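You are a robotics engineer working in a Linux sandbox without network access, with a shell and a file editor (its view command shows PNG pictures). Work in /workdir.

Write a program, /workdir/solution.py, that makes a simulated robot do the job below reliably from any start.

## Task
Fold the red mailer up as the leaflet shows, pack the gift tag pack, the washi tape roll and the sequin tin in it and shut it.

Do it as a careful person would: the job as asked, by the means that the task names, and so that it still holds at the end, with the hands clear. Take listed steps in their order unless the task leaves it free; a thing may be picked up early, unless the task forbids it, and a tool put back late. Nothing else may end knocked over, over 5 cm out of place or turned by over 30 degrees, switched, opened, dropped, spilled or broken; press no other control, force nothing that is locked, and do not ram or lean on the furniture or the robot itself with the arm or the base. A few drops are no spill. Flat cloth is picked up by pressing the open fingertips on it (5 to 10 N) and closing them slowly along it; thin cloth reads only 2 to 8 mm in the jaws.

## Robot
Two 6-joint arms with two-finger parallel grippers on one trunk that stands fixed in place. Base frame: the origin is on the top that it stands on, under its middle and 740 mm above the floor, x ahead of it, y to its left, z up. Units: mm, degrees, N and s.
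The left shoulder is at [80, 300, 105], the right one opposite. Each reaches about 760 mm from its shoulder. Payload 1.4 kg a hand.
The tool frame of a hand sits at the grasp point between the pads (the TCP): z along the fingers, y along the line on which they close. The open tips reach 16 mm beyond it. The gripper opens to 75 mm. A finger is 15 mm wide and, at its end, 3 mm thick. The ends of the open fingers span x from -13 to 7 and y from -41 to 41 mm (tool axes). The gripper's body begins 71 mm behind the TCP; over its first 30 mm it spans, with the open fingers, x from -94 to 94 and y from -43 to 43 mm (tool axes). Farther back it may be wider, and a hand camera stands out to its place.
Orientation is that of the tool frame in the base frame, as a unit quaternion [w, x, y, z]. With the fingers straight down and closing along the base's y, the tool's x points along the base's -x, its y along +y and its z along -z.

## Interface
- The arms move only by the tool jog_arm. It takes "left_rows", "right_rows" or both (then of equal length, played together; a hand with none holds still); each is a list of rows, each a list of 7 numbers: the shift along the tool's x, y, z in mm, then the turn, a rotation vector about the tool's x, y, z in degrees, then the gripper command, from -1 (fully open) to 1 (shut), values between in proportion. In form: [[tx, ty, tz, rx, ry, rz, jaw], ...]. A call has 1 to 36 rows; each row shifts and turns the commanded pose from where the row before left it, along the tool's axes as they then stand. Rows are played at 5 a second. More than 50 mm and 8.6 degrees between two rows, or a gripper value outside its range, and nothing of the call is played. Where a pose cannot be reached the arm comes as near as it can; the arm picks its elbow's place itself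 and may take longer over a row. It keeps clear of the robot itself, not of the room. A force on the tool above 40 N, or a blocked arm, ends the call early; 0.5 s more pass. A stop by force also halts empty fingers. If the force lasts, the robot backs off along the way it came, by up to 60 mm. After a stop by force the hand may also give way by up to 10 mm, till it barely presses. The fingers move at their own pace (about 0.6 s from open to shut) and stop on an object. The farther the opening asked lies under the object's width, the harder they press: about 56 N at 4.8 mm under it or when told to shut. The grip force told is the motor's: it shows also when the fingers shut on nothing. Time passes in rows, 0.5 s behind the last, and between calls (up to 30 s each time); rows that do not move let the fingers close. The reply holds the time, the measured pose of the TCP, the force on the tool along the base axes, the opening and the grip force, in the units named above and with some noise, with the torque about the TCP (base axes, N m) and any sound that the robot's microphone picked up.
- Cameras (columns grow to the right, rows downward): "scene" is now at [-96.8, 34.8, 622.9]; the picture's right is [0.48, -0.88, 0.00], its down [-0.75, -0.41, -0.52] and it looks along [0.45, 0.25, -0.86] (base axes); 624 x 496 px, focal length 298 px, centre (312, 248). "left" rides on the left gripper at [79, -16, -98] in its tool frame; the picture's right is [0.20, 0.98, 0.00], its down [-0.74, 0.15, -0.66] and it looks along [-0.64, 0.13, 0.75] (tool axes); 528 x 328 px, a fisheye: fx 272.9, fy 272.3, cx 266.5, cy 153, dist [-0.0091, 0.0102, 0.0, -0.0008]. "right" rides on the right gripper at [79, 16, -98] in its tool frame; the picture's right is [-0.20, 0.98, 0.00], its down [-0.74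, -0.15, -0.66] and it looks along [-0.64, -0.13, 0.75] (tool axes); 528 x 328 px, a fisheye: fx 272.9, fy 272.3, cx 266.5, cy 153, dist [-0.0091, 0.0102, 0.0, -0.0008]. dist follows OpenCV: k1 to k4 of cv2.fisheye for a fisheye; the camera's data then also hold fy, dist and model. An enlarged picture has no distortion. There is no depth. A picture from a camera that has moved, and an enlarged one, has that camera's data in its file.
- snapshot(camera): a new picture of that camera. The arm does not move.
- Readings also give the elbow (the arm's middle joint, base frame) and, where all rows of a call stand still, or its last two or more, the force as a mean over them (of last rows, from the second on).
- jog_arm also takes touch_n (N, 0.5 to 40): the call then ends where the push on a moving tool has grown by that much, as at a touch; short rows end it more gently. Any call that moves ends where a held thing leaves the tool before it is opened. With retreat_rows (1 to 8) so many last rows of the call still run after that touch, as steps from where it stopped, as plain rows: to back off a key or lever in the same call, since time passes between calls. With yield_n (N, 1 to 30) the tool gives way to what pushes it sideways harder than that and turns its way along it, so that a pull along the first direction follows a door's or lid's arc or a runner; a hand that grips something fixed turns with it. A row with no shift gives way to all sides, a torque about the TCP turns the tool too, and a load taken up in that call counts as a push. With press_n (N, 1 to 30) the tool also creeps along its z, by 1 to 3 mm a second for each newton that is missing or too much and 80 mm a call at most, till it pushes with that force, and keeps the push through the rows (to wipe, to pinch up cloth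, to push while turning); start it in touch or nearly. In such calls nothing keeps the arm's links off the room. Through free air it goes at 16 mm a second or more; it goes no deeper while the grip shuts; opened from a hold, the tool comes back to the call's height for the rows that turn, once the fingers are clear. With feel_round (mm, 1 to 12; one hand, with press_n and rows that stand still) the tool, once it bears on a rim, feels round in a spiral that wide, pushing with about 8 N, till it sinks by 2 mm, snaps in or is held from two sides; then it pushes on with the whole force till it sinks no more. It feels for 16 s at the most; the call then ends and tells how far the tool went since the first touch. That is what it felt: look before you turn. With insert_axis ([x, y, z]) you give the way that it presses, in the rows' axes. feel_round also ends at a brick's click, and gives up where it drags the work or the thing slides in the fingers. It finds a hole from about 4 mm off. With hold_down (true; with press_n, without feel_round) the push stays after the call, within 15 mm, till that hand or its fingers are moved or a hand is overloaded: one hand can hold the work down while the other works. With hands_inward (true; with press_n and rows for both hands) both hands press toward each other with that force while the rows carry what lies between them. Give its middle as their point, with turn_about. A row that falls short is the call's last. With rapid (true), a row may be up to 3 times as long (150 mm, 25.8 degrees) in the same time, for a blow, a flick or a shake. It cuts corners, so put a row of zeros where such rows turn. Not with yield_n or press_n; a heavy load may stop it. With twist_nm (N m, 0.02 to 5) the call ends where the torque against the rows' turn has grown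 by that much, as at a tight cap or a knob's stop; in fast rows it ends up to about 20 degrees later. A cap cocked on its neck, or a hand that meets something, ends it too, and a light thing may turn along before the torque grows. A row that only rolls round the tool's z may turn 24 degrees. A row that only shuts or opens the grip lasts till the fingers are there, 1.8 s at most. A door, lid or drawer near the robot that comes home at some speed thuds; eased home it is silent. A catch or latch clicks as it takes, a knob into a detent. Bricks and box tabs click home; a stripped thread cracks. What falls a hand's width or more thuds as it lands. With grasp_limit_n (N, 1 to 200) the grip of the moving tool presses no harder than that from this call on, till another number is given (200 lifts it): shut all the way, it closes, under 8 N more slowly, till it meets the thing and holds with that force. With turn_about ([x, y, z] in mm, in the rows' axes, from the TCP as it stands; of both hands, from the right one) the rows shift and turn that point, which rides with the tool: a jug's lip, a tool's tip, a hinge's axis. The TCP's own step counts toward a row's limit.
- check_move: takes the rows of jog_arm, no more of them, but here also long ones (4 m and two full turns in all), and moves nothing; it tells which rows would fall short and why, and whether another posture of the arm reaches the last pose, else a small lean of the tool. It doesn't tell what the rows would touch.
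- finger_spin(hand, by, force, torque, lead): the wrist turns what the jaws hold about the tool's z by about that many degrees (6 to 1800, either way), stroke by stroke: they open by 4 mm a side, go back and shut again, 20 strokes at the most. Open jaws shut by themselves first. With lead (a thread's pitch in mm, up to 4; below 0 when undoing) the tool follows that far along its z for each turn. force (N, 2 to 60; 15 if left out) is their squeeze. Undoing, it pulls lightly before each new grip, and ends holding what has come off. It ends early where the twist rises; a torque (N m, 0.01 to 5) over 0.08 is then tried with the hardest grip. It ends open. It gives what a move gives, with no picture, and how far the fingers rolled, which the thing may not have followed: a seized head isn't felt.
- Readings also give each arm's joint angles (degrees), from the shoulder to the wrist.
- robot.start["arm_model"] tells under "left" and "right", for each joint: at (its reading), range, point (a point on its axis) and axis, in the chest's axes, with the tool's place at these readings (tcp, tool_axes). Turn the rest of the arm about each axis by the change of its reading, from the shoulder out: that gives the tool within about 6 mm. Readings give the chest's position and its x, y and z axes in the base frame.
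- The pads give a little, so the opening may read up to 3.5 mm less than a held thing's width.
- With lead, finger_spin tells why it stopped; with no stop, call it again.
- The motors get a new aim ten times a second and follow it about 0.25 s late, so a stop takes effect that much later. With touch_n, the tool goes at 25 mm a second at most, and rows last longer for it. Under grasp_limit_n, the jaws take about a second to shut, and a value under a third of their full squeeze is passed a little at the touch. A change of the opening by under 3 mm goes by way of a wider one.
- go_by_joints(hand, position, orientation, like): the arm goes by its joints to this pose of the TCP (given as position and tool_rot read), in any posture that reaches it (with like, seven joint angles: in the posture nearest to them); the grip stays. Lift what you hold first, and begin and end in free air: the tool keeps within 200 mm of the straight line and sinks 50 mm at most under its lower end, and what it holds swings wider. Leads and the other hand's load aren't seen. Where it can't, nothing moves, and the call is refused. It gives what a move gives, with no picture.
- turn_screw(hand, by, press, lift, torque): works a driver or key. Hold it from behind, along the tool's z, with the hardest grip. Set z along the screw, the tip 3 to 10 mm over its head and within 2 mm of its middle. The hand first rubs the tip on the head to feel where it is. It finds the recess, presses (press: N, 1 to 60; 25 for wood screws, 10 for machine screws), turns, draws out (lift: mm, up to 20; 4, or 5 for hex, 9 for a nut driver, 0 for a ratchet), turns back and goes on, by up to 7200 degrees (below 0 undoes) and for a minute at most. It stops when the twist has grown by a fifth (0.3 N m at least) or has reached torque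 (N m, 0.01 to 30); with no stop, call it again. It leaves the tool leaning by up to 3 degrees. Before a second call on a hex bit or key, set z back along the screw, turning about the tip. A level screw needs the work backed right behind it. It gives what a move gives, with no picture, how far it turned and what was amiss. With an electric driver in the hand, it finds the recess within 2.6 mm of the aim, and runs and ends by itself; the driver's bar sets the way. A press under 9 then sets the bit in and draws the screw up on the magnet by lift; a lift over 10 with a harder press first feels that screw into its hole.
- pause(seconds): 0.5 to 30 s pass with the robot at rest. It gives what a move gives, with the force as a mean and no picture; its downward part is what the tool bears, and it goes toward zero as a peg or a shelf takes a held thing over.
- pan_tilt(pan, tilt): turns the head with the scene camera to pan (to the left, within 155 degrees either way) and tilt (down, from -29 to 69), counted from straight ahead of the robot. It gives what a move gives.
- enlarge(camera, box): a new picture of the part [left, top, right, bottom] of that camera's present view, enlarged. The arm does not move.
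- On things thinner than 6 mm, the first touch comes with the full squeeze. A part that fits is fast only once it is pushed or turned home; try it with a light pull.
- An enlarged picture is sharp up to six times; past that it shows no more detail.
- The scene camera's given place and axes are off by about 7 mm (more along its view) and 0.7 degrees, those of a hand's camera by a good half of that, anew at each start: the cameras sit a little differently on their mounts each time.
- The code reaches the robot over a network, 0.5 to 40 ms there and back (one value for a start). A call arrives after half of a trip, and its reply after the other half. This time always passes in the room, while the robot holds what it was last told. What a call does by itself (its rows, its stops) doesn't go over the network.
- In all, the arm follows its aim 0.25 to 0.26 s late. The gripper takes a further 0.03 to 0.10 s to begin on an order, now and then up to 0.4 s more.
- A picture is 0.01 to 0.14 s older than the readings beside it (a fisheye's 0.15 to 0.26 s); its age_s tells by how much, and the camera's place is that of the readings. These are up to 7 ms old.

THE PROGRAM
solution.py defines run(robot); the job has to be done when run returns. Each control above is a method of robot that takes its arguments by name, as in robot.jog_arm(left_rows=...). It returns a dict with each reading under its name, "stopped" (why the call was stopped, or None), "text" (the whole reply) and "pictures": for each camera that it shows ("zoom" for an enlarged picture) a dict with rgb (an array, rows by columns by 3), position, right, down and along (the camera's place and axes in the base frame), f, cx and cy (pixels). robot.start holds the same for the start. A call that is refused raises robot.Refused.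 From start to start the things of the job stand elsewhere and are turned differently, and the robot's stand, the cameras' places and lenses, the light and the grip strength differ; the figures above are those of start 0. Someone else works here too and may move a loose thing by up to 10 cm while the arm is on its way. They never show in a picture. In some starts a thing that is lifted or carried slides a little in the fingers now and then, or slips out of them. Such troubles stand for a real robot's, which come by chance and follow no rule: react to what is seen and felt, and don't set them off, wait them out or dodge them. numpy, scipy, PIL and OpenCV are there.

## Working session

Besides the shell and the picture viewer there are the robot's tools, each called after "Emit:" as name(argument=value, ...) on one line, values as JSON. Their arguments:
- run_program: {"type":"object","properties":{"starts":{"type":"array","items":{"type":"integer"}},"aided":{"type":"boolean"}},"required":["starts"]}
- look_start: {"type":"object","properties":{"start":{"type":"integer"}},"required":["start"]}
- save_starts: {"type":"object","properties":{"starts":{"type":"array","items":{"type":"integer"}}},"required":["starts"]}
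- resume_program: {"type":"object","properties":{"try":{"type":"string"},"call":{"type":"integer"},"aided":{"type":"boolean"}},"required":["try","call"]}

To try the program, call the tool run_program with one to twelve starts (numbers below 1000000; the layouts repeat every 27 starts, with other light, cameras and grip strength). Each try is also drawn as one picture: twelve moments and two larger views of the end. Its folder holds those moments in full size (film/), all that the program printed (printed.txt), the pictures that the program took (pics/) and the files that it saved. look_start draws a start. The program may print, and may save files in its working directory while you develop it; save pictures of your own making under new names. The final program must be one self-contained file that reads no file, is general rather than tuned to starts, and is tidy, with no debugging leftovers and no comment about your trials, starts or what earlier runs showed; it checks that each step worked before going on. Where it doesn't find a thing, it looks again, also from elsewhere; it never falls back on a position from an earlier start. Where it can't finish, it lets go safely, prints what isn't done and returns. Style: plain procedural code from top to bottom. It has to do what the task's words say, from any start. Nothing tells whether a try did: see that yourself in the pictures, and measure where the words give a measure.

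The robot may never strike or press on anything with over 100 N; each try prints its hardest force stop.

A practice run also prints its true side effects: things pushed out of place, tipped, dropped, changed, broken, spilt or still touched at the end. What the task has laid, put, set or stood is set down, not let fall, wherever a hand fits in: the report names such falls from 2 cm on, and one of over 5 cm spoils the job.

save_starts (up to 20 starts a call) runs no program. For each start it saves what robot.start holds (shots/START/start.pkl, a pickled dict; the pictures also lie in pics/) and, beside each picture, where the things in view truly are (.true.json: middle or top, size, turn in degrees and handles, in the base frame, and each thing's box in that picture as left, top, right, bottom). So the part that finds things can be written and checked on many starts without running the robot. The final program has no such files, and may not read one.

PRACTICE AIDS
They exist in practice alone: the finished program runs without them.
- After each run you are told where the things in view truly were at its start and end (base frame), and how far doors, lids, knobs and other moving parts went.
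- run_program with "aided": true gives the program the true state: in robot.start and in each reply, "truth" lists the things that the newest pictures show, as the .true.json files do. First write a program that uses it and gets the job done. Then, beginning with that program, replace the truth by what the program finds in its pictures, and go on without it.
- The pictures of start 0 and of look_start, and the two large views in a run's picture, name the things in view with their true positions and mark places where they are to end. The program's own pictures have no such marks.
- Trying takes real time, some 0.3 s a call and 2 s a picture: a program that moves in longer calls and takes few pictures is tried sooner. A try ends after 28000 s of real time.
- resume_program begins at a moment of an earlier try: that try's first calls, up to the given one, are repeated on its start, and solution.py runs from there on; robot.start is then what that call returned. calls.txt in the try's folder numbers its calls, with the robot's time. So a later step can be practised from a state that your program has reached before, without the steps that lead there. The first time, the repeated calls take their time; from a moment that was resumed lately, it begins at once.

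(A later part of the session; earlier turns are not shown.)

```bash
cd /workdir; ls; ls my; wc -l my/*.py; cat my/lib.py
```

```text
b.sh
my
pics
r.sh
runs
shots
solution.py
start0
blank.png
cm.py
dbg.py
dry.py
e10.py
e11.py
e12.py
e13.py
e14.py
e7.py
e8.py
e9.py
g.png
geo.py
kin.py
leaf.png
lib.py
m0.png
m1.png
m2.png
mo.py
mont.py
o.png
old
ops.py
rect.py
state.py
stiff.py
t.py
top.py
v1.py
   34 my/cm.py
   57 my/dbg.py
   58 my/dry.py
   12 my/e10.py
    8 my/e11.py
   15 my/e12.py
   10 my/e13.py
    5 my/e14.py
   16 my/e7.py
   21 my/e8.py
   15 my/e9.py
   95 my/geo.py
   24 my/kin.py
  289 my/lib.py
   16 my/mo.py
   20 my/mont.py
  176 my/ops.py
   23 my/rect.py
   12 my/state.py
   13 my/stiff.py
   12 my/t.py
   15 my/top.py
   20 my/v1.py
  966 total
import numpy as np, pickle, cv2
from scipy.spatial.transform import Rotation as Rot
np.set_printoptions(precision=1, suppress=True, linewidth=200)
UP = np.array([0., 0., 1.])
BASE = {'left': np.array([60., 300., 0.]), 'right': np.array([60., -300., 0.])}
LIMITS = np.array([[-148, 148], [-88, 118], [2, 175], [-88, 88], [-88, 88], [-118, 118]], float)
S = {}


def unit(v):
    v = np.asarray(v, float)
    return v / np.linalg.norm(v)


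def turn(axis, deg):
    return Rot.from_rotvec(unit(axis) * np.radians(deg)).as_matrix()


def frame(z, x):
    z = unit(z)
    x = unit(np.asarray(x, float) - z * np.dot(x, z))
    return np.column_stack([x, np.cross(z, x), z])


def ik(hand, P, R):
    W = P - 166.3 * R[:, 2] - 44 * R[:, 0] - BASE[hand]
    az = np.arctan2(W[1], W[0])
    r = np.array([np.cos(az), np.sin(az), 0])
    n = np.cross(UP, r)
    side = np.arcsin(np.clip(R[:, 2] @ n, -1, 1))
    pitch = np.arctan2(R[:, 2] @ r, R[2, 2]) % (2 * np.pi)
    u, v = W @ r - 20 - 74 * np.sin(pitch), W[2] - 105 - 74 * np.cos(pitch)
    c = (u * u + v * v - 264 ** 2 - 252.2 ** 2) / (2 * 264 * 252.2)
    e = np.arccos(np.clip(c, -1, 1))
    sh = np.arctan2(u, v) - np.arctan2(252.2 * np.sin(e), 264 + 252.2 * np.cos(e))
    el = e + np.radians(13.76)
    x0 = r * np.cos(pitch) - UP * np.sin(pitch)
    roll = np.arctan2(np.cross(x0, R[:, 0]) @ R[:, 2], x0 @ R[:, 0])
    q = np.degrees([az, sh, el, pitch - sh - el, side, roll])
    slack = min((q - LIMITS[:, 0]).min(), (LIMITS[:, 1] - q).min(), np.degrees(e) - 12 if c < 1 else -12 - 100 * (c - 1))
    return q, slack


def fk(hand, q):
    az, sh, el, wr, side, roll = np.radians(q)
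    r = np.array([np.cos(az), np.sin(az), 0])
    n = np.cross(UP, r)
    along = lambda a: r * np.sin(a) + UP * np.cos(a)
    pitch = sh + el + wr
    W = BASE[hand] + 20 * r + 105 * UP + 264 * along(sh) + 252.2 * along(sh + el - np.radians(13.76)) + 74 * along(pitch)
    z = along(pitch) * np.cos(side) + n * np.sin(side)
    R = frame(z, turn(z, np.degrees(roll)) @ along(pitch + np.pi / 2))
    return W + 166.3 * z + 44 * R[:, 0], R


def note(r):
    S['last'] = r
    return r


def measured(hand):
    r = S['last']
    w, x, y, z = r[hand + '_tool_rot']
    return np.array(r[hand + '_position'], float), Rot.from_quat([x, y, z, w]).as_matrix()


def force(hand):
    return np.array(S['last'][hand + '_ft_force'])


def sync(hand):
    S['cmd'][hand] = measured(hand)


def begin(robot):
    S.update(robot=robot, last=robot.start, cmd={}, jaw={})
    for h in BASE:
        sync(h)
        S['jaw'][h] = 1 - 2 * min(robot.start[h + '_width'], 75) / 75
        if S['jaw'][h] > 0.9: S['jaw'][h] = 1
        if S['jaw'][h] < -0.97: S['jaw'][h] = -1


def dense(start, poses, step, ang=7.0):
    out = []
    P0, R0 = start
    for P, R in poses:
        rv = Rot.from_matrix(R0.T @ R).as_rotvec()
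        n = int(max(1, np.ceil(np.linalg.norm(P - P0) / step - 1e-6), np.ceil(np.degrees(np.linalg.norm(rv)) / ang - 1e-6)))
        out += [(P0 + (P - P0) * k / n, R0 @ Rot.from_rotvec(rv * k / n).as_matrix()) for k in range(1, n + 1)]
        P0, R0 = P, R
    return out


def play(paths, jaws=None, **opts):
    n = max(len(p) for p in paths.values())
    S['jaw'].update(jaws or {})
    for h, path in paths.items():
        sl = [ik(h, *p)[1] for p in path]
        if min(sl) < 0: print('UNREACH', h, int(np.argmin(sl)), len(sl), ik(h, *path[int(np.argmin(sl))]))
    for a in range(0, n, 36):
        rows = {}
        for h, path in paths.items():
            P0, R0 = S['cmd'][h]
            rows[h + '_rows'] = []
            for k in range(a, min(n, a + 36)):
                P, R = path[min(k, len(path) - 1)]
                rows[h + '_rows'].append([*map(float, R0.T @ (P - P0)), *map(float, Rot.from_matrix(R0.T @ R).as_rotvec(degrees=True)), float(S['jaw'][h])])
                P0, R0 = P, R
            S['cmd'][h] = P0, R0
        r = note(S['robot'].jog_arm(**rows, **opts))
        short = [k for k in r if 'reach' in k or 'clear' in k]
        if r['stopped'] or short:
            print('STOP', r['stopped'], [(k, r[k]) for k in short])
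            for h in paths:
                sync(h)
            return r
    return r


def move(hand, poses, step=30, jaw=None, **opts):
    return play({hand: dense(S['cmd'][hand], poses, step)}, None if jaw is None else {hand: jaw}, **opts)


def shift(hand, d, step=30, **opts):
    P, R = S['cmd'][hand]
    return move(hand, [(P + np.asarray(d, float), R)], step, **opts)


def grip(hand, jaw, rows=3, **opts):
    return play({hand: [S['cmd'][hand]] * rows}, {hand: jaw}, **opts)


def joint_path(hand, P, R):
    q0, q1 = ik(hand, *S['cmd'][hand])[0], ik(hand, P, R)[0]
    n = int(max(2, np.abs(q1 - q0).max() / 5))
    return dense(S['cmd'][hand], [fk(hand, q0 + (q1 - q0) * k / n) for k in range(1, n)] + [(P, R)], 45, 8.2)


def swing(hand, P, R, jaw=None):
    return play({hand: joint_path(hand, np.asarray(P, float), R)}, None if jaw is None else {hand: jaw})


def settle(hand, tol=1.0, tries=3):
    goal = S['cmd'][hand]
    for _ in range(tries):
        sync(hand)
        if np.linalg.norm(S['cmd'][hand][0] - goal[0]) < tol:
            break
        move(hand, [goal, goal])
    S['cmd'][hand] = goal


def project(c, P):
    d = np.asarray(P, float) - c['position']
    z = d @ c['along']
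    return np.stack([c['cx'] + c['f'] * (d @ c['right']) / z, c['cy'] + c['f'] * (d @ c['down']) / z], -1)


def snap(cam='scene'):
    r = S['robot'].snapshot(camera=cam)
    S['truth'] = r.get('truth')
    S[cam] = r['pictures'][cam]
    return S[cam]


def zoom(P, half=60):
    if 'scene' not in S: snap()
    u, v = project(S['scene'], P)
    H, W = S['scene']['rgb'].shape[:2]
    hv = half * H / W
    u, v = np.clip(u, half, W - half), np.clip(v, hv, H - hv)
    r = S['robot'].enlarge(camera='scene', box=[int(u - half), int(v - hv), int(u + half), int(v + hv)])
    S['truth'] = r.get('truth')
    return r['pictures']['zoom']


def head(pan, tilt):
    note(S['robot'].pan_tilt(pan=float(pan), tilt=float(tilt)))
    return snap()


def jacobian(hand, q):
    P0, R0 = fk(hand, q)
    J = np.zeros((6, 6))
    for i in range(6):
        P, R = fk(hand, q + 0.01 * np.eye(6)[i])
        J[:, i] = np.r_[P - P0, Rot.from_matrix(R @ R0.T).as_rotvec()] / np.radians(0.01)
    return J


STIFF = np.array([80., 80, 60, 10, 12, 10]) * 1000
TIP = np.array([-1., 0, 15.])


def pose_at(hand, p, R, F=None, tip=TIP):
    P = np.asarray(p, float) - R @ tip
    if F is None:
        return P, R
    q = ik(hand, P, R)[0]
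    tau = jacobian(hand, q).T @ np.r_[F, np.cross(R @ tip, F)]
    return fk(hand, q + np.degrees(tau / STIFF))


def leaning(hand, p, tilt, roll=0):
    r = unit((np.asarray(p) - BASE[hand]) * [1, 1, 0])
    z = -UP * np.cos(np.radians(tilt)) + r * np.sin(np.radians(tilt))
    return frame(z, turn(z, roll) @ -r)


def both(left, right, step=30, jaws=None, **opts):
    paths = {'left': [], 'right': []}
    at = dict(S['cmd'])
    for a, b in zip(left, right):
        n = max(len(dense(at['left'], [a], step)), len(dense(at['right'], [b], step)))
        for h, (P, R) in (('left', a), ('right', b)):
            P0, R0 = at[h]
            rv = Rot.from_matrix(R0.T @ R).as_rotvec()
            paths[h] += [(P0 + (P - P0) * k / n, R0 @ Rot.from_rotvec(rv * k / n).as_matrix()) for k in range(1, n + 1)]
            at[h] = P, R
    return play(paths, jaws, **opts)


def panel_table():
    span = lambda x, y0, y1: [(-x, y0), (x, y0), (x, y1), (-x, y1)]
    table = {'floor': (None, 0, (0, 0), span(98.3, -61.5, 61.5)),
             'front': ('floor', 61.5, (0, -1), span(95, -125.5, -61.5)),
             'back': ('floor', 61.5, (0, 1), span(95, 61.5, 126.5)),
             'lid': ('back', 126.5, (0, 1), span(87, 126.5, 245.7)),
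             'tuck': ('lid', 245.7, (0, 1), [(-81, 245.7), (81, 245.7), (81, 286), (76, 298), (64, 304), (-64, 304), (-76, 298), (-81, 286)])}
    for s in (1, -1):
        side = lambda points, t=1: [(s * x, t * y) for x, y in points]
        ear = [(95, 64), (150.5, 64), (150.5, 108), (125, 122), (95, 124)]
        table.update({('front ear', s): ('front', 95, (s, 0), side(ear, -1)),
                      ('back ear', s): ('back', 95, (s, 0), side(ear)),
                      ('wing', s): ('lid', 87, (s, 0), side([(87, 127), (105, 133), (125, 152), (141, 177), (141, 219), (87, 239)])),
                      ('outer', s): ('floor', 98.3, (s, 0), side([(98.3, -61.5), (163.3, -61.5), (163.3, 61.5), (98.3, 61.5)])),
                      ('top', s): (('outer', s), 163.3, (s, 0), side([(163.3, -58), (170.1, -58), (170.1, 58), (163.3, 58)])),
                      ('inner', s): (('top', s), 170.1, (s, 0), side([(170.1, -58), (231, -55.5), (231, 55.5), (170.1, 58)]))})
    return {k: (parent, at, np.array([*d, 0.]), np.array([(x, y, 1.5) for x, y in outline])) for k, (parent, at, d, outline) in table.items()}


PANELS = panel_table()


def fold(box):
    placed = {}
    for name, (parent, at, d, _) in PANELS.items():
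        if parent is None:
            placed[name] = turn(UP, box['yaw']), np.array([box['x'], box['y'], 0.])
            continue
        R, t = placed[parent]
        hinge = d * at + 1.5 * UP
        Q = turn(np.cross(d, UP), box.get(name, 0))
        placed[name] = R @ Q, t + R @ (hinge - Q @ hinge)
    return placed


def on(box, name, x, y, z=1.5):
    R, t = fold(box)[name]
    return t + R @ np.array([x, y, z], float)


def tool(hand, p, z, y):
    z = unit(z)
    return max((frame(z, np.cross(s * np.asarray(y, float), z)) for s in (1, -1)), key=lambda R: ik(hand, *pose_at(hand, p, R))[1])


def lean(d, deg):
    return -UP * np.cos(np.radians(deg)) + unit(d) * np.sin(np.radians(deg))


def tip_of(hand, tip=TIP):
    P, R = measured(hand)
    return P + R @ tip


def press(hand, p, R, newtons, aside=0):
    move(hand, [pose_at(hand, p + 12 * UP, R)], step=20)
    settle(hand, tries=1)
    move(hand, [pose_at(hand, p, R), pose_at(hand, p, R, -4 * UP)], step=8)
    p = tip_of(hand)
    move(hand, [pose_at(hand, p, R, -newtons * UP), pose_at(hand, p, R, aside - newtons * UP)], step=12)
    S['held', hand] = p, R


def unpress(hand, rise=40):
    p, R = tip_of(hand), S.pop(('held', hand))[1]
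    move(hand, [pose_at(hand, p, R), pose_at(hand, p + rise * UP, R)], step=15)
```

```bash
cd /workdir; cat my/ops.py; cat my/dbg.py; cat r.sh b.sh; cat my/state.py; cat my/e13.py my/e14.py
```

```text
SIDE = {'left': 1, 'right': -1}
OTHER = {'left': 'right', 'right': 'left'}


def jaw_for(gap):
    return 1 - gap / 37.5


def home(hand):
    p = np.array([290., SIDE[hand] * 300, 120])
    return pose_at(hand, p, leaning(hand, p, 15))


def axes(box):
    B = turn(UP, box['yaw'])
    return B[:, 0], B[:, 1]


def back_off(hand, by=70):
    P, R = S['cmd'][hand]
    move(hand, [(P - by * R[:, 2], R)])


def reach(hand, p, R, jaw, by=70, tip=TIP):
    swing(hand, *pose_at(hand, p - by * R[:, 2], R, tip=tip), jaw=jaw)


def pad_of(R, facing, gap):
    return TIP - np.sign(R[:, 1] @ facing) * np.array([0, gap / 2, 0])


def hold(hand, p, R, newtons, by=60, aside=0):
    reach(hand, p + 12 * UP, R, 1, by)
    press(hand, p, R, newtons, aside)
    st(hand, 'hold')


def slide(box, goal):
    p = on(box, 'floor', 0, 0, 3)
    hand = 'left' if p[1] > -60 else 'right'
    d = np.r_[goal - p[:2], 0]
    p = p + 35 * unit(d)
    R = leaning(hand, p + d / 2, 15)
    reach(hand, p + 12 * UP, R, 1)
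    move(hand, [pose_at(hand, p + 12 * UP, R)])
    settle(hand, tries=1)
    move(hand, [pose_at(hand, p, R), pose_at(hand, p, R, -1.5 * UP)], step=8)
    p = tip_of(hand)
    st(hand, 'touch')
    move(hand, [pose_at(hand, p + d * k, R, -1.5 * UP + 3 * unit(d)) for k in (0, 0.6, 1.15)], step=12)
    st(hand, 'slid')
    S['held', hand] = p, R
    unpress(hand, 70)


def land(hand, p, R, tip=TIP):
    p = p * [1, 1, 0]
    move(hand, [pose_at(hand, p + 14 * UP, R, None, tip)])
    settle(hand, tries=1)
    move(hand, [pose_at(hand, p - 6 * UP, R, None, tip)], step=5)
    return p + tip_of(hand, tip)[2] * UP


def arc(p, inward, radius, deg):
    a = np.radians(deg)
    along, across = inward * np.cos(a) - UP * np.sin(a), inward * np.sin(a) + UP * np.cos(a)
    return p + radius * (inward - along), along, across


def lift_edge(hand, edge, inward, radius, deg, follow):
    R = tool(hand, edge, lean(inward, 12), inward)
    pad = pad_of(R, inward, 70)
    at = lambda p, F=None: pose_at(hand, p, R, F, pad)
    reach(hand, edge - 10 * inward + 14 * UP, R, jaw_for(70), 50, pad)
    p = land(hand, edge - 10 * inward, R, pad)
    move(hand, [at(p), at(p + 32 * inward - UP)], step=5)
    p = tip_of(hand, pad)
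    move(hand, [at(p, 4 * inward - 3 * UP), at(p, 9 * inward - 2 * UP)], step=7)
    st(hand, 'push', pad)
    path = []
    for t in np.linspace(0, 1, 8)[1:]:
        q, along, across = arc(p, inward, radius, t * deg)
        outward = unit(np.cross(inward, UP) * (np.cross(inward, UP) @ (q - BASE[hand])))
        Q = turn(np.cross(outward, UP), t * radius / 10) @ turn(np.cross(UP, inward), t * follow) @ R
        path.append(pose_at(hand, q + 8 * UP, Q, 9 * along + 1.5 * across, pad))
    move(hand, path, step=5 + radius / 40)
    st(hand, 'lifted', pad); expect(0, 'lifted')
    q = tip_of(hand, pad)
    move(hand, [pose_at(hand, q + d * inward, Q, None, pad) for d in (-5, p @ inward - q @ inward - 20)], step=20)
    st(hand, 'set', pad)


def raise_front(box, worker):
    holder, m = OTHER[worker], SIDE[worker]
    ex, ey = axes(box)
    inward = -m * ex
    h = on(box, 'floor', -25 * m, 15, 3)
    hold(holder, h, leaning(holder, h, 35), 16)
    lift_edge(worker, on(box, ('front ear', m), 150.5 * m, -92), inward, 55, 45, 22)
    expect(0, 'ear', **{'fe_p' if m > 0 else 'fe_m': 20})
    R0, R1 = frame(lean(inward, 62), ey), frame(lean(inward, 42), -inward)
    pad = pad_of(R0, UP, 50)
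    swerve = Rot.from_matrix(R0.T @ R1).as_rotvec()
    at = lambda p, t, F=None: pose_at(worker, p, R0 @ Rot.from_rotvec(t * swerve).as_matrix(), F, pad)
    spot = lambda x, r, a: on({**box, 'front': a}, 'front', x * m, -61.5 - r, 0)
    swing(worker, *at(spot(170, 48, 0) + 35 * UP, 0), jaw=jaw_for(50))
    move(worker, [at(spot(170, 48, 0) + 14 * UP, 0)])
    settle(worker, tries=1)
    move(worker, [at(spot(165, 48, 0) + 3 * UP, 0, -2 * UP)], step=6)
    st(worker, 'down', pad); expect(0, 'down')
    level = tip_of(worker, pad)[2] + 2
    move(worker, [at(spot(x, 48, 0) + level * UP, 0, n * inward) for x, n in [(160, 0), (110, 1), (75, 3)]], step=6)
    st(worker, 'under', pad); expect(0, 'under', front=4, **{'fe_p' if m > 0 else 'fe_m': 28})
    for a, x, r, t in [(20, 75, 46, 0.1), (45, 75, 44, 0.4), (70, 75, 42, 0.75), (90, 75, 42, 1)]:
        move(worker, [at(spot(x, r, a), t, 4 * arc(h, ey, 1, a)[2] + inward)], step=8)
        st(worker, 'rise', pad); expect(0, 'rise', front=a)
    move(worker, [at(spot(75, 45, 60), 0.9), at(spot(100, 85, 45), 0.9), at(spot(140, 90, 45) + 50 * UP, 1)], step=15)
    st(worker, 'free', pad); expect(0, 'free', front=40)
    unpress(holder, 70)
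    play({h: joint_path(h, *home(h)) for h in BASE})


def take_wall(box, hand, x):
    ex, ey = axes(box)
    p = on(box, 'floor', x, -84, 24)
    R = tool(hand, p, lean(ey, 3), ey)
    reach(hand, p, R, -1, 60)
    move(hand, [pose_at(hand, p, R)], step=15)
    settle(hand, tries=1)
    st(hand, 'astride'); expect(0, 'astride')
    move(hand, [pose_at(hand, p + 22 * ey, R)] * 2, jaw=0)
    grip(hand, 1, 2)
    st(hand, 'gripped'); expect(0, 'gripped', front=88)


def carry(hand, box, goal):
    P, R = measured(hand)
    C0, C1 = np.array([box['x'], box['y'], 0]), np.array([goal[0], goal[1], 0])
    path = []
    for t in np.linspace(0, 1, 11):
        Q = turn(UP, t * (goal[2] - box['yaw']))
        path.append((C0 + t * (C1 - C0) + Q @ (P - C0) + 8 * UP, Q @ R))
    move(hand, path, step=20)
    settle(hand, tries=1)
    shift(hand, -7 * UP)
    st(hand, 'carried'); expect(0, 'carried', x=goal[0], y=goal[1], yaw=goal[2])


def raise_back(box, worker):
    holder, m = OTHER[worker], SIDE[worker]
    ex, ey = axes(box)
    h = on(box, 'floor', -10 * m, -15, 3)
    hold(holder, h, tool(holder, h, lean(ey, 43), ey), 18, 80, 4 * ey)
    expect(0, 'hold')
    for attempt in range(4):
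        lift_edge(worker, on(tb(), 'tuck', 20 * m, 304), -ey, 220, 32, 32); snap()
        if DRY or on(tb(), 'tuck', 0, 304)[2] > 9: break
    crease = on(box, 'floor', 15 * m, 61.5, 0)
    spot = lambda r, a: crease + r * (ey * np.cos(np.radians(a)) + UP * np.sin(np.radians(a)))
    R = tool(worker, spot(260, 5), lean(-ey, 55), UP)
    at = lambda p, tilt, F=None: pose_at(worker, p, frame(lean(-ey, tilt), R[:, 0]), F)
    swing(worker, *at(spot(258, 0) + 40 * UP, 52), jaw=1)
    level = land(worker, spot(258, 0), frame(lean(-ey, 52), R[:, 0]))[2] + 3
    move(worker, [at(spot(258, 0) + level * UP, 52), at(spot(225, 0) + level * UP, 54)], step=7)
    st(worker, 'under'); expect(0, 'under', lid=7)
    move(worker, [at(spot(r, a), t) for r, a, t in [(220, 10, 62), (205, 25, 68), (180, 40, 72), (140, 50, 72), (100, 52, 70), (70, 46, 68), (50, 40, 66)]], step=15)
    st(worker, 'low'); expect(0, 'low', back=40, lid=20)
    for a, t, n in [(65, 64, 5), (90, 60, 5), (115, 55, 6), (135, 48, 7), (147, 42, 9)]:
        move(worker, [at(spot(48, a), t, n * arc(crease, -ey, 1, a)[2])], step=8)
        st(worker, 'over'); expect(0, 'over', back=a, lid=0)
    snap()
    note(S['robot'].pause(seconds=10)); st(worker, '10s')
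    move(worker, [at(spot(r, a), t) for r, a, t in [(52, 115, 52), (55, 85, 58), (75, 55, 60), (140, 30, 55)]], step=15)
    st(worker, 'free'); expect(0, 'free', back=80)
import copy
STATE=None; DRY=False

KNOWN = {}
NAMES = {'front wall': 'front', 'back wall': 'back', 'lid': 'lid', 'tuck flap': 'tuck'}
for _s, _n in ((1, 'right '), (-1, 'left ')):
    for _a, _b in (('front ear', 'front ear'), ('back ear', 'back ear'), ('lid wing', 'wing'), ('outer wall', 'outer'), ('wall top', 'top'), ('inner wall', 'inner')):
        NAMES[_n + _a] = (_b, _s)
def learn(r):
    for t in r.get('truth') or []: KNOWN[t['name']] = t
def tb():
    m = KNOWN['red mailer']
    box = dict(x=m['centre'][0], y=m['centre'][1], yaw=m['yaw'])
    for n, k in NAMES.items():
        if 'red mailer ' + n in KNOWN: box[k] = KNOWN['red mailer ' + n]['now']
    return box
def short(k): return k[0].upper() if isinstance(k, str) else ''.join(w[0] for w in k[0].split()) + '+-'[k[1] < 0]
def ts():
    b = tb(); m = KNOWN['red mailer']
    return f"({b['x']:.0f},{b['y']:.0f},{b['yaw']:.0f}" + (f" t{m['tilt']:.0f} z{m['centre'][2]:.0f}" if m['tilt'] or m['centre'][2] > 2 else '') + ') ' + ' '.join(f'{short(k)}{v:.0f}' for k, v in b.items() if k in PANELS and abs(v) > 1)
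def tip_at(hand, tip=TIP):
    P, R = measured(hand)
    return P + R @ tip
def st(hand, tag='', tip=TIP):
    b = tb(); B = turn(UP, b['yaw'])
    i = lambda v: ','.join('%.0f' % a for a in v)
    mark(tag)
    print(tag, hand[0], i(B.T @ (tip_at(hand, tip) - [b['x'], b['y'], 0])), 'F', i(B.T @ force(hand)), ts())
LOG = []
_note = note
def note(r):
    learn(r)
    if 'cmd' in S: LOG.append(dict(clock=r.get('clock', 0), known=dict(KNOWN), r={k: v for k, v in r.items() if k not in ('pictures', 'text', 'truth')},
                                   S=copy.deepcopy({k: v for k, v in S.items() if k not in ('robot', 'last', 'scene', 'left', 'right', 'truth', 'strict')})))
    return _note(r)
_snap = snap
def snap(cam='scene'):
    c = _snap(cam); learn(S); return c
def dump(): pickle.dump(LOG, open('log.pkl', 'wb'))
def axes(b):
    B = turn(UP, b['yaw']); return B[:, 0], B[:, 1]
def expect(*a, **k): pass
_play = play
def play(paths, jaws=None, **opts):
    r = _play(paths, jaws, **opts)
    if S.get('strict') and (r['stopped'] or [k for k in r if 'reach' in k]) and 'touch_n' not in opts:
        st('left'); st('right'); snap(); dump(); raise SystemExit
    return r
def mark(tag):
    if LOG and tag:
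        LOG[-1].setdefault('tags', []).append(tag)
        LOG[-1]['S'] = copy.deepcopy({k: v for k, v in S.items() if k not in ('robot', 'last', 'scene', 'left', 'right', 'truth', 'strict')})
_begin = begin
def begin(robot):
    _begin(robot); S['strict'] = 1
    if STATE: S.update(STATE[0]); KNOWN.update(STATE[1])
    learn(robot.start)
#!/bin/bash
# r.sh exp [run call]: build an experiment, optionally from a saved state, and dry-run it
cd /workdir; if [ -n "$2" ]; then python3 my/state.py $2 $3 > /tmp/state.py; else echo > /tmp/state.py; fi
./b.sh my/lib.py my/dbg.py /tmp/state.py my/ops.py my/$1.py; [ -n "$2" ] && python3 my/dry.py
#!/bin/bash
cd /workdir; cat "$@" > solution.py; python3 -c "import solution"
import sys,glob,pickle,numpy as np
d=glob.glob(f'/workdir/runs/{sys.argv[1]}*')[0]
calls=[l.split() for l in open(d+'/calls.txt') if l[0].isdigit()]
L=pickle.load(open(d+'/log.pkl','rb'))
if len(sys.argv)==2:
    for e in L:
        if e.get('tags'): 
            n=[c[0] for c in calls if abs(float(c[1])-e['clock'])<0.11]; print(n[-1] if n else '?',*e['tags'],end='; ')
    print(); sys.exit()
t=float([c for c in calls if c[0]==sys.argv[2]][0][1])
e=[e for e in L if e['clock']<t+0.11][-1]
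print('import base64; STATE=pickle.loads(base64.b64decode(%r))'%__import__('base64').b64encode(pickle.dumps((e['S'],e['known']))))
def run(robot):
    begin(robot); snap(); b=tb()
    W='right' if b['yaw']<=90 else 'left'
    raise_front(b,W); snap()
    take_wall(tb(),W,0); snap()
    carry(W,tb(),(270,115*SIDE[W],90+90*SIDE[W]))
    grip(W,jaw_for(75)); back_off(W,60); snap(); st(W,'opt3'); expect(0,'',front=40)
    raise_back(tb(),OTHER[W])
    swing(OTHER[W],*home(OTHER[W])); unpress(W,15); back_off(W,80); snap(); st(W,'end')
    dump()
def run(robot):
    begin(robot); snap(); W='left'
    raise_back(tb(),OTHER[W])
    swing(OTHER[W],*home(OTHER[W])); unpress(W,15); back_off(W,80); snap(); st(W,'end')
    dump()
```

```bash
cd /workdir; ls runs | tail -8; ls runs/044_start0 runs/044_start0/film; cat runs/044_start0/printed.txt; cat my/geo.py my/dry.py
```

```text
037_start0
038_start0
039_start0
040_start0
041_start0
042_start0
043_start0
044_start0
runs/044_start0:
calls.txt
film
film.png
log.pkl
pics
printed.txt
solution.py

runs/044_start0/film:
00_88s.png
01_88s.png
02_88s.png
03_94s.png
04_99s.png
05_107s.png
06_117s.png
07_124s.png
08_124s.png
09_130s.png
10_132s.png
11_132s.png
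hold l 10,-25,1 F -4,-7,22 (270,91,180) F36 fe+12
push r -16,300,2 F -2,7,6 (270,91,180) F36 fe+12
lifted r -24,216,107 F 1,2,-1 (270,91,180) F36 T1 fe+12
set r -20,318,100 F -1,-3,0 (270,91,180) F36 T1 fe+12
push r -18,300,2 F 1,6,5 (269,91,180) F36 T1 fe+12
lifted r -18,260,118 F -0,5,3 (269,91,-180) F35 B5 L34 T6 fe+12
set r -16,323,114 F -1,-1,1 (269,91,-180) F35 L8 fe+12
STOP stopped in row 8 (right hand): the force on the tool passed its limit at 40 N (the readings are from after the stop); the commanded pose is now the measured one []
 l 9,-16,6 F 0,-0,-1 (268,96,-180) F35 L11 fe+12
 r -20,293,13 F -0,0,-0 (268,96,-180) F35 L11 fe+12
import sys;sys.path.insert(0,'/workdir/my')
from lib import *
from PIL import Image
def hand_solids(hand,gap):
    out={}
    for s in (1,-1):
        g=gap/2
        out['fing%+d'%s]=np.array([(x,s*(g+t*k),z) for x,z,t in [(5,15,2.5),(-7,15,2.5),(5,-15,7),(-37,-15,7),(5,-70,24),(-95,-70,24),(-95,-57,20)] for k in (0,1)],float)
    bx=lambda a,b:np.array([(x,y,z) for x in (a[0],b[0]) for y in (a[1],b[1]) for z in (a[2],b[2])],float)
    out['rack']=bx((-95,-gap/2-32,-85),(5,gap/2+32,-68))
    out['body']=bx((-95,-47,-100),(5,47,-72))
    t=np.linspace(0,2*np.pi,9)[:-1]
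    out['motor']=np.array([(-44+31*np.cos(a),31*np.sin(a),z) for a in t for z in (-100,-195)])
    cy=-16 if hand=='left' else 16
    out['cam']=np.array([(79+a,cy+b,-98+c) for a,c in [(17,0),(-17,0),(0,17),(0,-17)] for b in (-13,13)],float)
    out['stalk']=np.array([(x,y+b,z+c) for x,y,z in [(-15,0,-118),(70,cy,-100)] for b in (-5,5) for c in (-5,5)],float)
    return out
def fill(V,n=5):
    t=np.linspace(0,1,n+1)[1:-1,None,None]
    i,j=np.triu_indices(len(V),1)
    return np.vstack([V,(V[i]*(1-t)+V[j]*t).reshape(-1,3)])
def links(hand,P,R):
    az,sh,el,wr,side,roll=np.radians(ik(hand,P,R)[0])
    r=np.array([np.cos(az),np.sin(az),0]); along=lambda a:r*np.sin(a)+UP*np.cos(a)
    s=BASE[hand]+20*r+105*UP; e=s+264*along(sh); j=e+252.2*along(sh+el-np.radians(13.76)); w=j+74*along(sh+el+wr)
    x0=along(sh+el+wr+np.pi/2)
    cam=P+R@[79,-16 if hand=='left' else 16,-98]
    return dict(base=(BASE[hand],BASE[hand]+105*UP,45),upper=(s,e,35),fore=(e,j,35),wrist=(j,w,35),m5=(w,w-55*x0,30),motor=(w,w+80*R[:,2],32),body=(P+R@[-75,0,-72],P+R@[-15,0,-72],45),fing=(P+R@[-30,0,-50],P+R@[0,0,10],20),cam=(cam,cam,18),stalk=(P+R@[-20,0,-118],cam,6))
def segd(a,b):
    t=np.linspace(0,1,12)[:,None]; A=a[0]+(a[1]-a[0])*t; d=b[1]-b[0]
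    s=np.clip((A-b[0])@d/max(d@d,1e-9),0,1)[:,None]
    return np.linalg.norm(A-b[0]-s*d,axis=1).min()-a[2]-b[2]
POLE=(np.array([-10,0,0.]),np.array([-70,0,600.]),25)
def poly_dist(pts,name,placed):
    R,t=placed[name]; L=(pts-t)@R; V=PANELS[name][3][:,:2]
    e=np.roll(V,-1,0)-V; d=L[:,None,:2]-V
    s=np.clip((d*e).sum(2)/(e*e).sum(1),0,1); dist=np.linalg.norm(d-s[...,None]*e,axis=2).min(1)
    cr=e[:,0]*d[...,1]-e[:,1]*d[...,0]; ins=(cr>=0).all(1)|(cr<=0).all(1)
    return np.hypot(np.where(ins,0,dist),L[:,2]-1.5)-1.5
def selfclear(poses):
    L={h:links(h,*poses[h]) for h in poses}; c={}
    for h in L:
        for a in ['body','fing','cam','motor','stalk']:
            for b in ['base','upper']: c[h[0]+'.'+a+'-'+b]=segd(L[h][a],L[h][b])
        for a in L[h]: c[h[0]+'.'+a+'-pole']=segd(L[h][a],POLE)
    if len(L)==2:
        for a in L['left']:
            for b in L['right']: c['l.'+a+'-r.'+b]=segd(L['left'][a],L['right'][b])
    k=min(c,key=c.get); return k,round(c[k])
def report(poses,gaps,box=None,lim=12,tag=''):
    out=[tag]
    for h,(P,R) in poses.items():
        q,sl=ik(h,P,R); out.append(f'{h[0]} q={np.round(q).astype(int)} sl={sl:.0f}')
        pts={k:P+fill(V,8)@R.T for k,V in hand_solids(h,gaps[h]).items()}
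        for k,(a,b,r) in links(h,P,R).items():
            if k in('fore','wrist','m5'): pts[k]=(np.linspace(a,b,12)[:,None]+r*np.vstack([np.eye(3),-np.eye(3)])).reshape(-1,3)
        near=[f'{k}/table {p[:,2].min():.0f}' for k,p in pts.items() if p[:,2].min()<lim and not k.startswith('fing')]
        if box:
            pl=fold(box)
            for k,p in pts.items():
                for n in PANELS:
                    d=poly_dist(p,n,pl).min()
                    if d<lim and (pl[n][0][2,2]<0.999 or not k.startswith('fing')): near.append(f"{k}/{n if isinstance(n,str) else n[0]+'%+d'%n[1]} {d:.0f}")
        out.append(', '.join(near))
    out.append('self %s %d'%selfclear(poses)); print(' | '.join(out))
def draw(poses,gaps,box,views=((60,25),(150,25),(90,89)),scale=0.9,size=(440,400),centre=None):
    from scipy.spatial import ConvexHull
    ims=[]; C=np.array([box['x'],box['y'],70.]) if centre is None else centre
    polys=[]
    pl=fold(box)
    for n,(R,t) in pl.items():
        V=PANELS[n][3]@R.T+t; m=V.mean(0)
        for a,b in zip(V,np.roll(V,-1,0)):
            ab=(a+b)/2
            for tri in ([m,(m+a)/2,(m+ab)/2],[m,(m+b)/2,(m+ab)/2],[(m+a)/2,a,ab,(m+ab)/2],[(m+b)/2,b,ab,(m+ab)/2]): polys.append((np.array(tri),(230,70,60),R[:,2]))
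    for h,(P,R) in poses.items():
        so=[P+V@R.T for V in hand_solids(h,gaps[h]).values()]
        for k,(a,b,r) in links(h,P,R).items():
            if k in('base','upper','fore','wrist','m5'): so.append((np.array([a,b])[:,None]+0.8*r*np.vstack([np.eye(3),-np.eye(3)])).reshape(-1,3))
        for V in so:
            H=ConvexHull(V,qhull_options='QJ')
            for s,e in zip(H.simplices,H.equations): polys.append((V[s],(110,140,230) if h=='left' else (110,200,120),e[:3]))
    for az,el in views:
        v=turn(UP,az)@np.array([np.cos(np.radians(el)),0,np.sin(np.radians(el))]); r=unit(np.cross(UP,v)); u=np.cross(v,r)
        im=np.full((size[1],size[0],3),245,'u1'); zb=np.full(size[::-1],-1e9)
        for V,col,n in polys:
            p=np.stack([size[0]/2+scale*(V-C)@r,size[1]/2-scale*(V-C)@u],1); dep=(V-C)@v
            x0,y0=np.maximum(np.floor(p.min(0)).astype(int),0); x1,y1=np.minimum(np.ceil(p.max(0)).astype(int)+1,size)
            if x1<=x0 or y1<=y0 or abs(n@v)<0.02: continue
            m=np.zeros((y1-y0,x1-x0),'u1'); cv2.fillConvexPoly(m,np.round((p-[x0,y0])*16).astype('i4'),1,shift=4)
            Y,X=np.mgrid[y0:y1,x0:x1]; d=dep[0]-((X-p[0,0])*(n@r)-(Y-p[0,1])*(n@u))/scale/(n@v)
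            k=(m>0)&(d>zb[y0:y1,x0:x1]); zb[y0:y1,x0:x1][k]=d[k]; im[y0:y1,x0:x1][k]=np.array(col)*(0.45+0.55*abs(n@unit(v+0.6*UP+0.3*r)))
        ims.append(im)
    return np.hstack(ims)
def show(ims): Image.fromarray(np.vstack(ims)).save('/workdir/my/o.png')
import sys,pickle,json;sys.path.insert(0,'/workdir/my');sys.path.insert(0,'/workdir')
import geo,numpy as np
import solution as M
from scipy.spatial.transform import Rotation as Rot
if M.STATE: M.KNOWN.update(M.STATE[1])
box=eval(sys.argv[1]) if len(sys.argv)>1 else M.tb()
raw=M.pose_at; seen=set()
def warn(k,msg):
    if k not in seen: seen.add(k); print('!!',msg)
def where():
    f=sys._getframe(); 
    while f and f.f_code.co_name not in('run',): f=f.f_back
    return f.f_lineno if f else 0
def pose_at(hand,p,R,F=None,tip=M.TIP):
    if F is not None:
        q,sl=M.ik(hand,*raw(hand,p,R,F,tip))
        if sl<1: warn(('L',where(),hand),f'line {where()} loaded {hand} q={np.round(q)} slack {sl:.0f}')
    return raw(hand,p,R,None,tip)
M.pose_at=pose_at
class Mock:
    Refused=RuntimeError
    def __init__(s):
        s.pose={h:(np.array([397.,sg*295,115]),np.diag([-1.,1,-1])) for h,sg in(('left',1),('right',-1))}; s.gap={h:75 for h in s.pose}; s.rows=0; s.calls=0
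        if M.STATE: s.pose=dict(M.STATE[0]['cmd']); s.gap={h:37.5*(1-j) for h,j in M.STATE[0]['jaw'].items()}
        for k in [k for k in (M.STATE[0] if M.STATE else []) if k[0]=='held' and M.STATE[0][k]]: s.pose[k[1]]=M.STATE[0]['cmd'][k[1]]=raw(k[1],*M.STATE[0][k])
        s.start=s.reply()
    def reply(s):
        r={'stopped':None,'text':'','pictures':{k:dict(rgb=np.zeros((496,624,3),'u1'),position=np.array([-97,0,620.]),right=np.array([0,-1.,0]),down=np.array([-.86,0,-.5]),along=np.array([.5,0,-.86]),f=298,cx=312,cy=248) for k in('scene','zoom','left','right')}}
        for h,(P,R) in s.pose.items():
            x,y,z,w=Rot.from_matrix(R).as_quat()
            r.update({h+'_position':P,h+'_tool_rot':[w,x,y,z],h+'_ft_force':[0,0,0.],h+'_wrist_torque':[0,0,0.],h+'_width':s.gap[h],h+'_finger_force':0})
        r['truth']=[dict(name='red mailer',centre=[box['x'],box['y'],2],yaw=box['yaw'],tilt=0)]+[dict(name='red mailer '+n,now=box.get(k,0)) for n,k in M.NAMES.items()]
        return r
    def jog_arm(s,**k):
        rows={h:k[h+'_rows'] for h in s.pose if h+'_rows' in k}; s.calls+=1
        for i in range(len(list(rows.values())[0])):
            s.rows+=1
            for h in rows:
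                r=rows[h][i]; P,R=s.pose[h]; s.pose[h]=P+R@r[:3],R@Rot.from_rotvec(r[3:6],degrees=True).as_matrix(); s.gap[h]=37.5*(1-r[6])
                if np.linalg.norm(r[:3])>50 or np.linalg.norm(r[3:6])>8.6: warn(('row',where()),f'line {where()} row too long')
                P,R=s.pose[h]
                for n,V in geo.hand_solids(h,s.gap[h]).items():
                    z=(P+V@R.T)[:,2].min()
                    if z<(5 if not n.startswith('fing') else -8): warn((n,where(),h),f'line {where()} {h} {n} z={z:.0f}')
            n,d=geo.selfclear(s.pose)
            if d<8: warn((n,where()),f'line {where()} self {n} {d}')
        return s.reply()
    def __getattr__(s,n): return lambda **k:s.reply()
rob=Mock()
def expect(show=False,tag='',**k):
    for n,v in k.items(): box[eval(n.replace('_p',"',1)").replace('_m',"',-1)").replace('fe',"('front ear").replace('be',"('back ear").replace('outer',"('outer").replace('inner',"('inner").replace('top',"('top").replace('wing',"('wing")) if n[-2:] in('_p','_m') else n]=v
    M.note(rob.reply())
    geo.report(rob.pose,rob.gap,box,tag=tag)
    if show: IMS.append(geo.draw(rob.pose,rob.gap,box))
IMS=[]; M.DRY=True
M.expect=expect; M.st=lambda *a,**k:None; M.dump=lambda:None
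M.run(rob); print('calls',rob.calls,'rows',rob.rows)
if IMS: geo.show(IMS)
```

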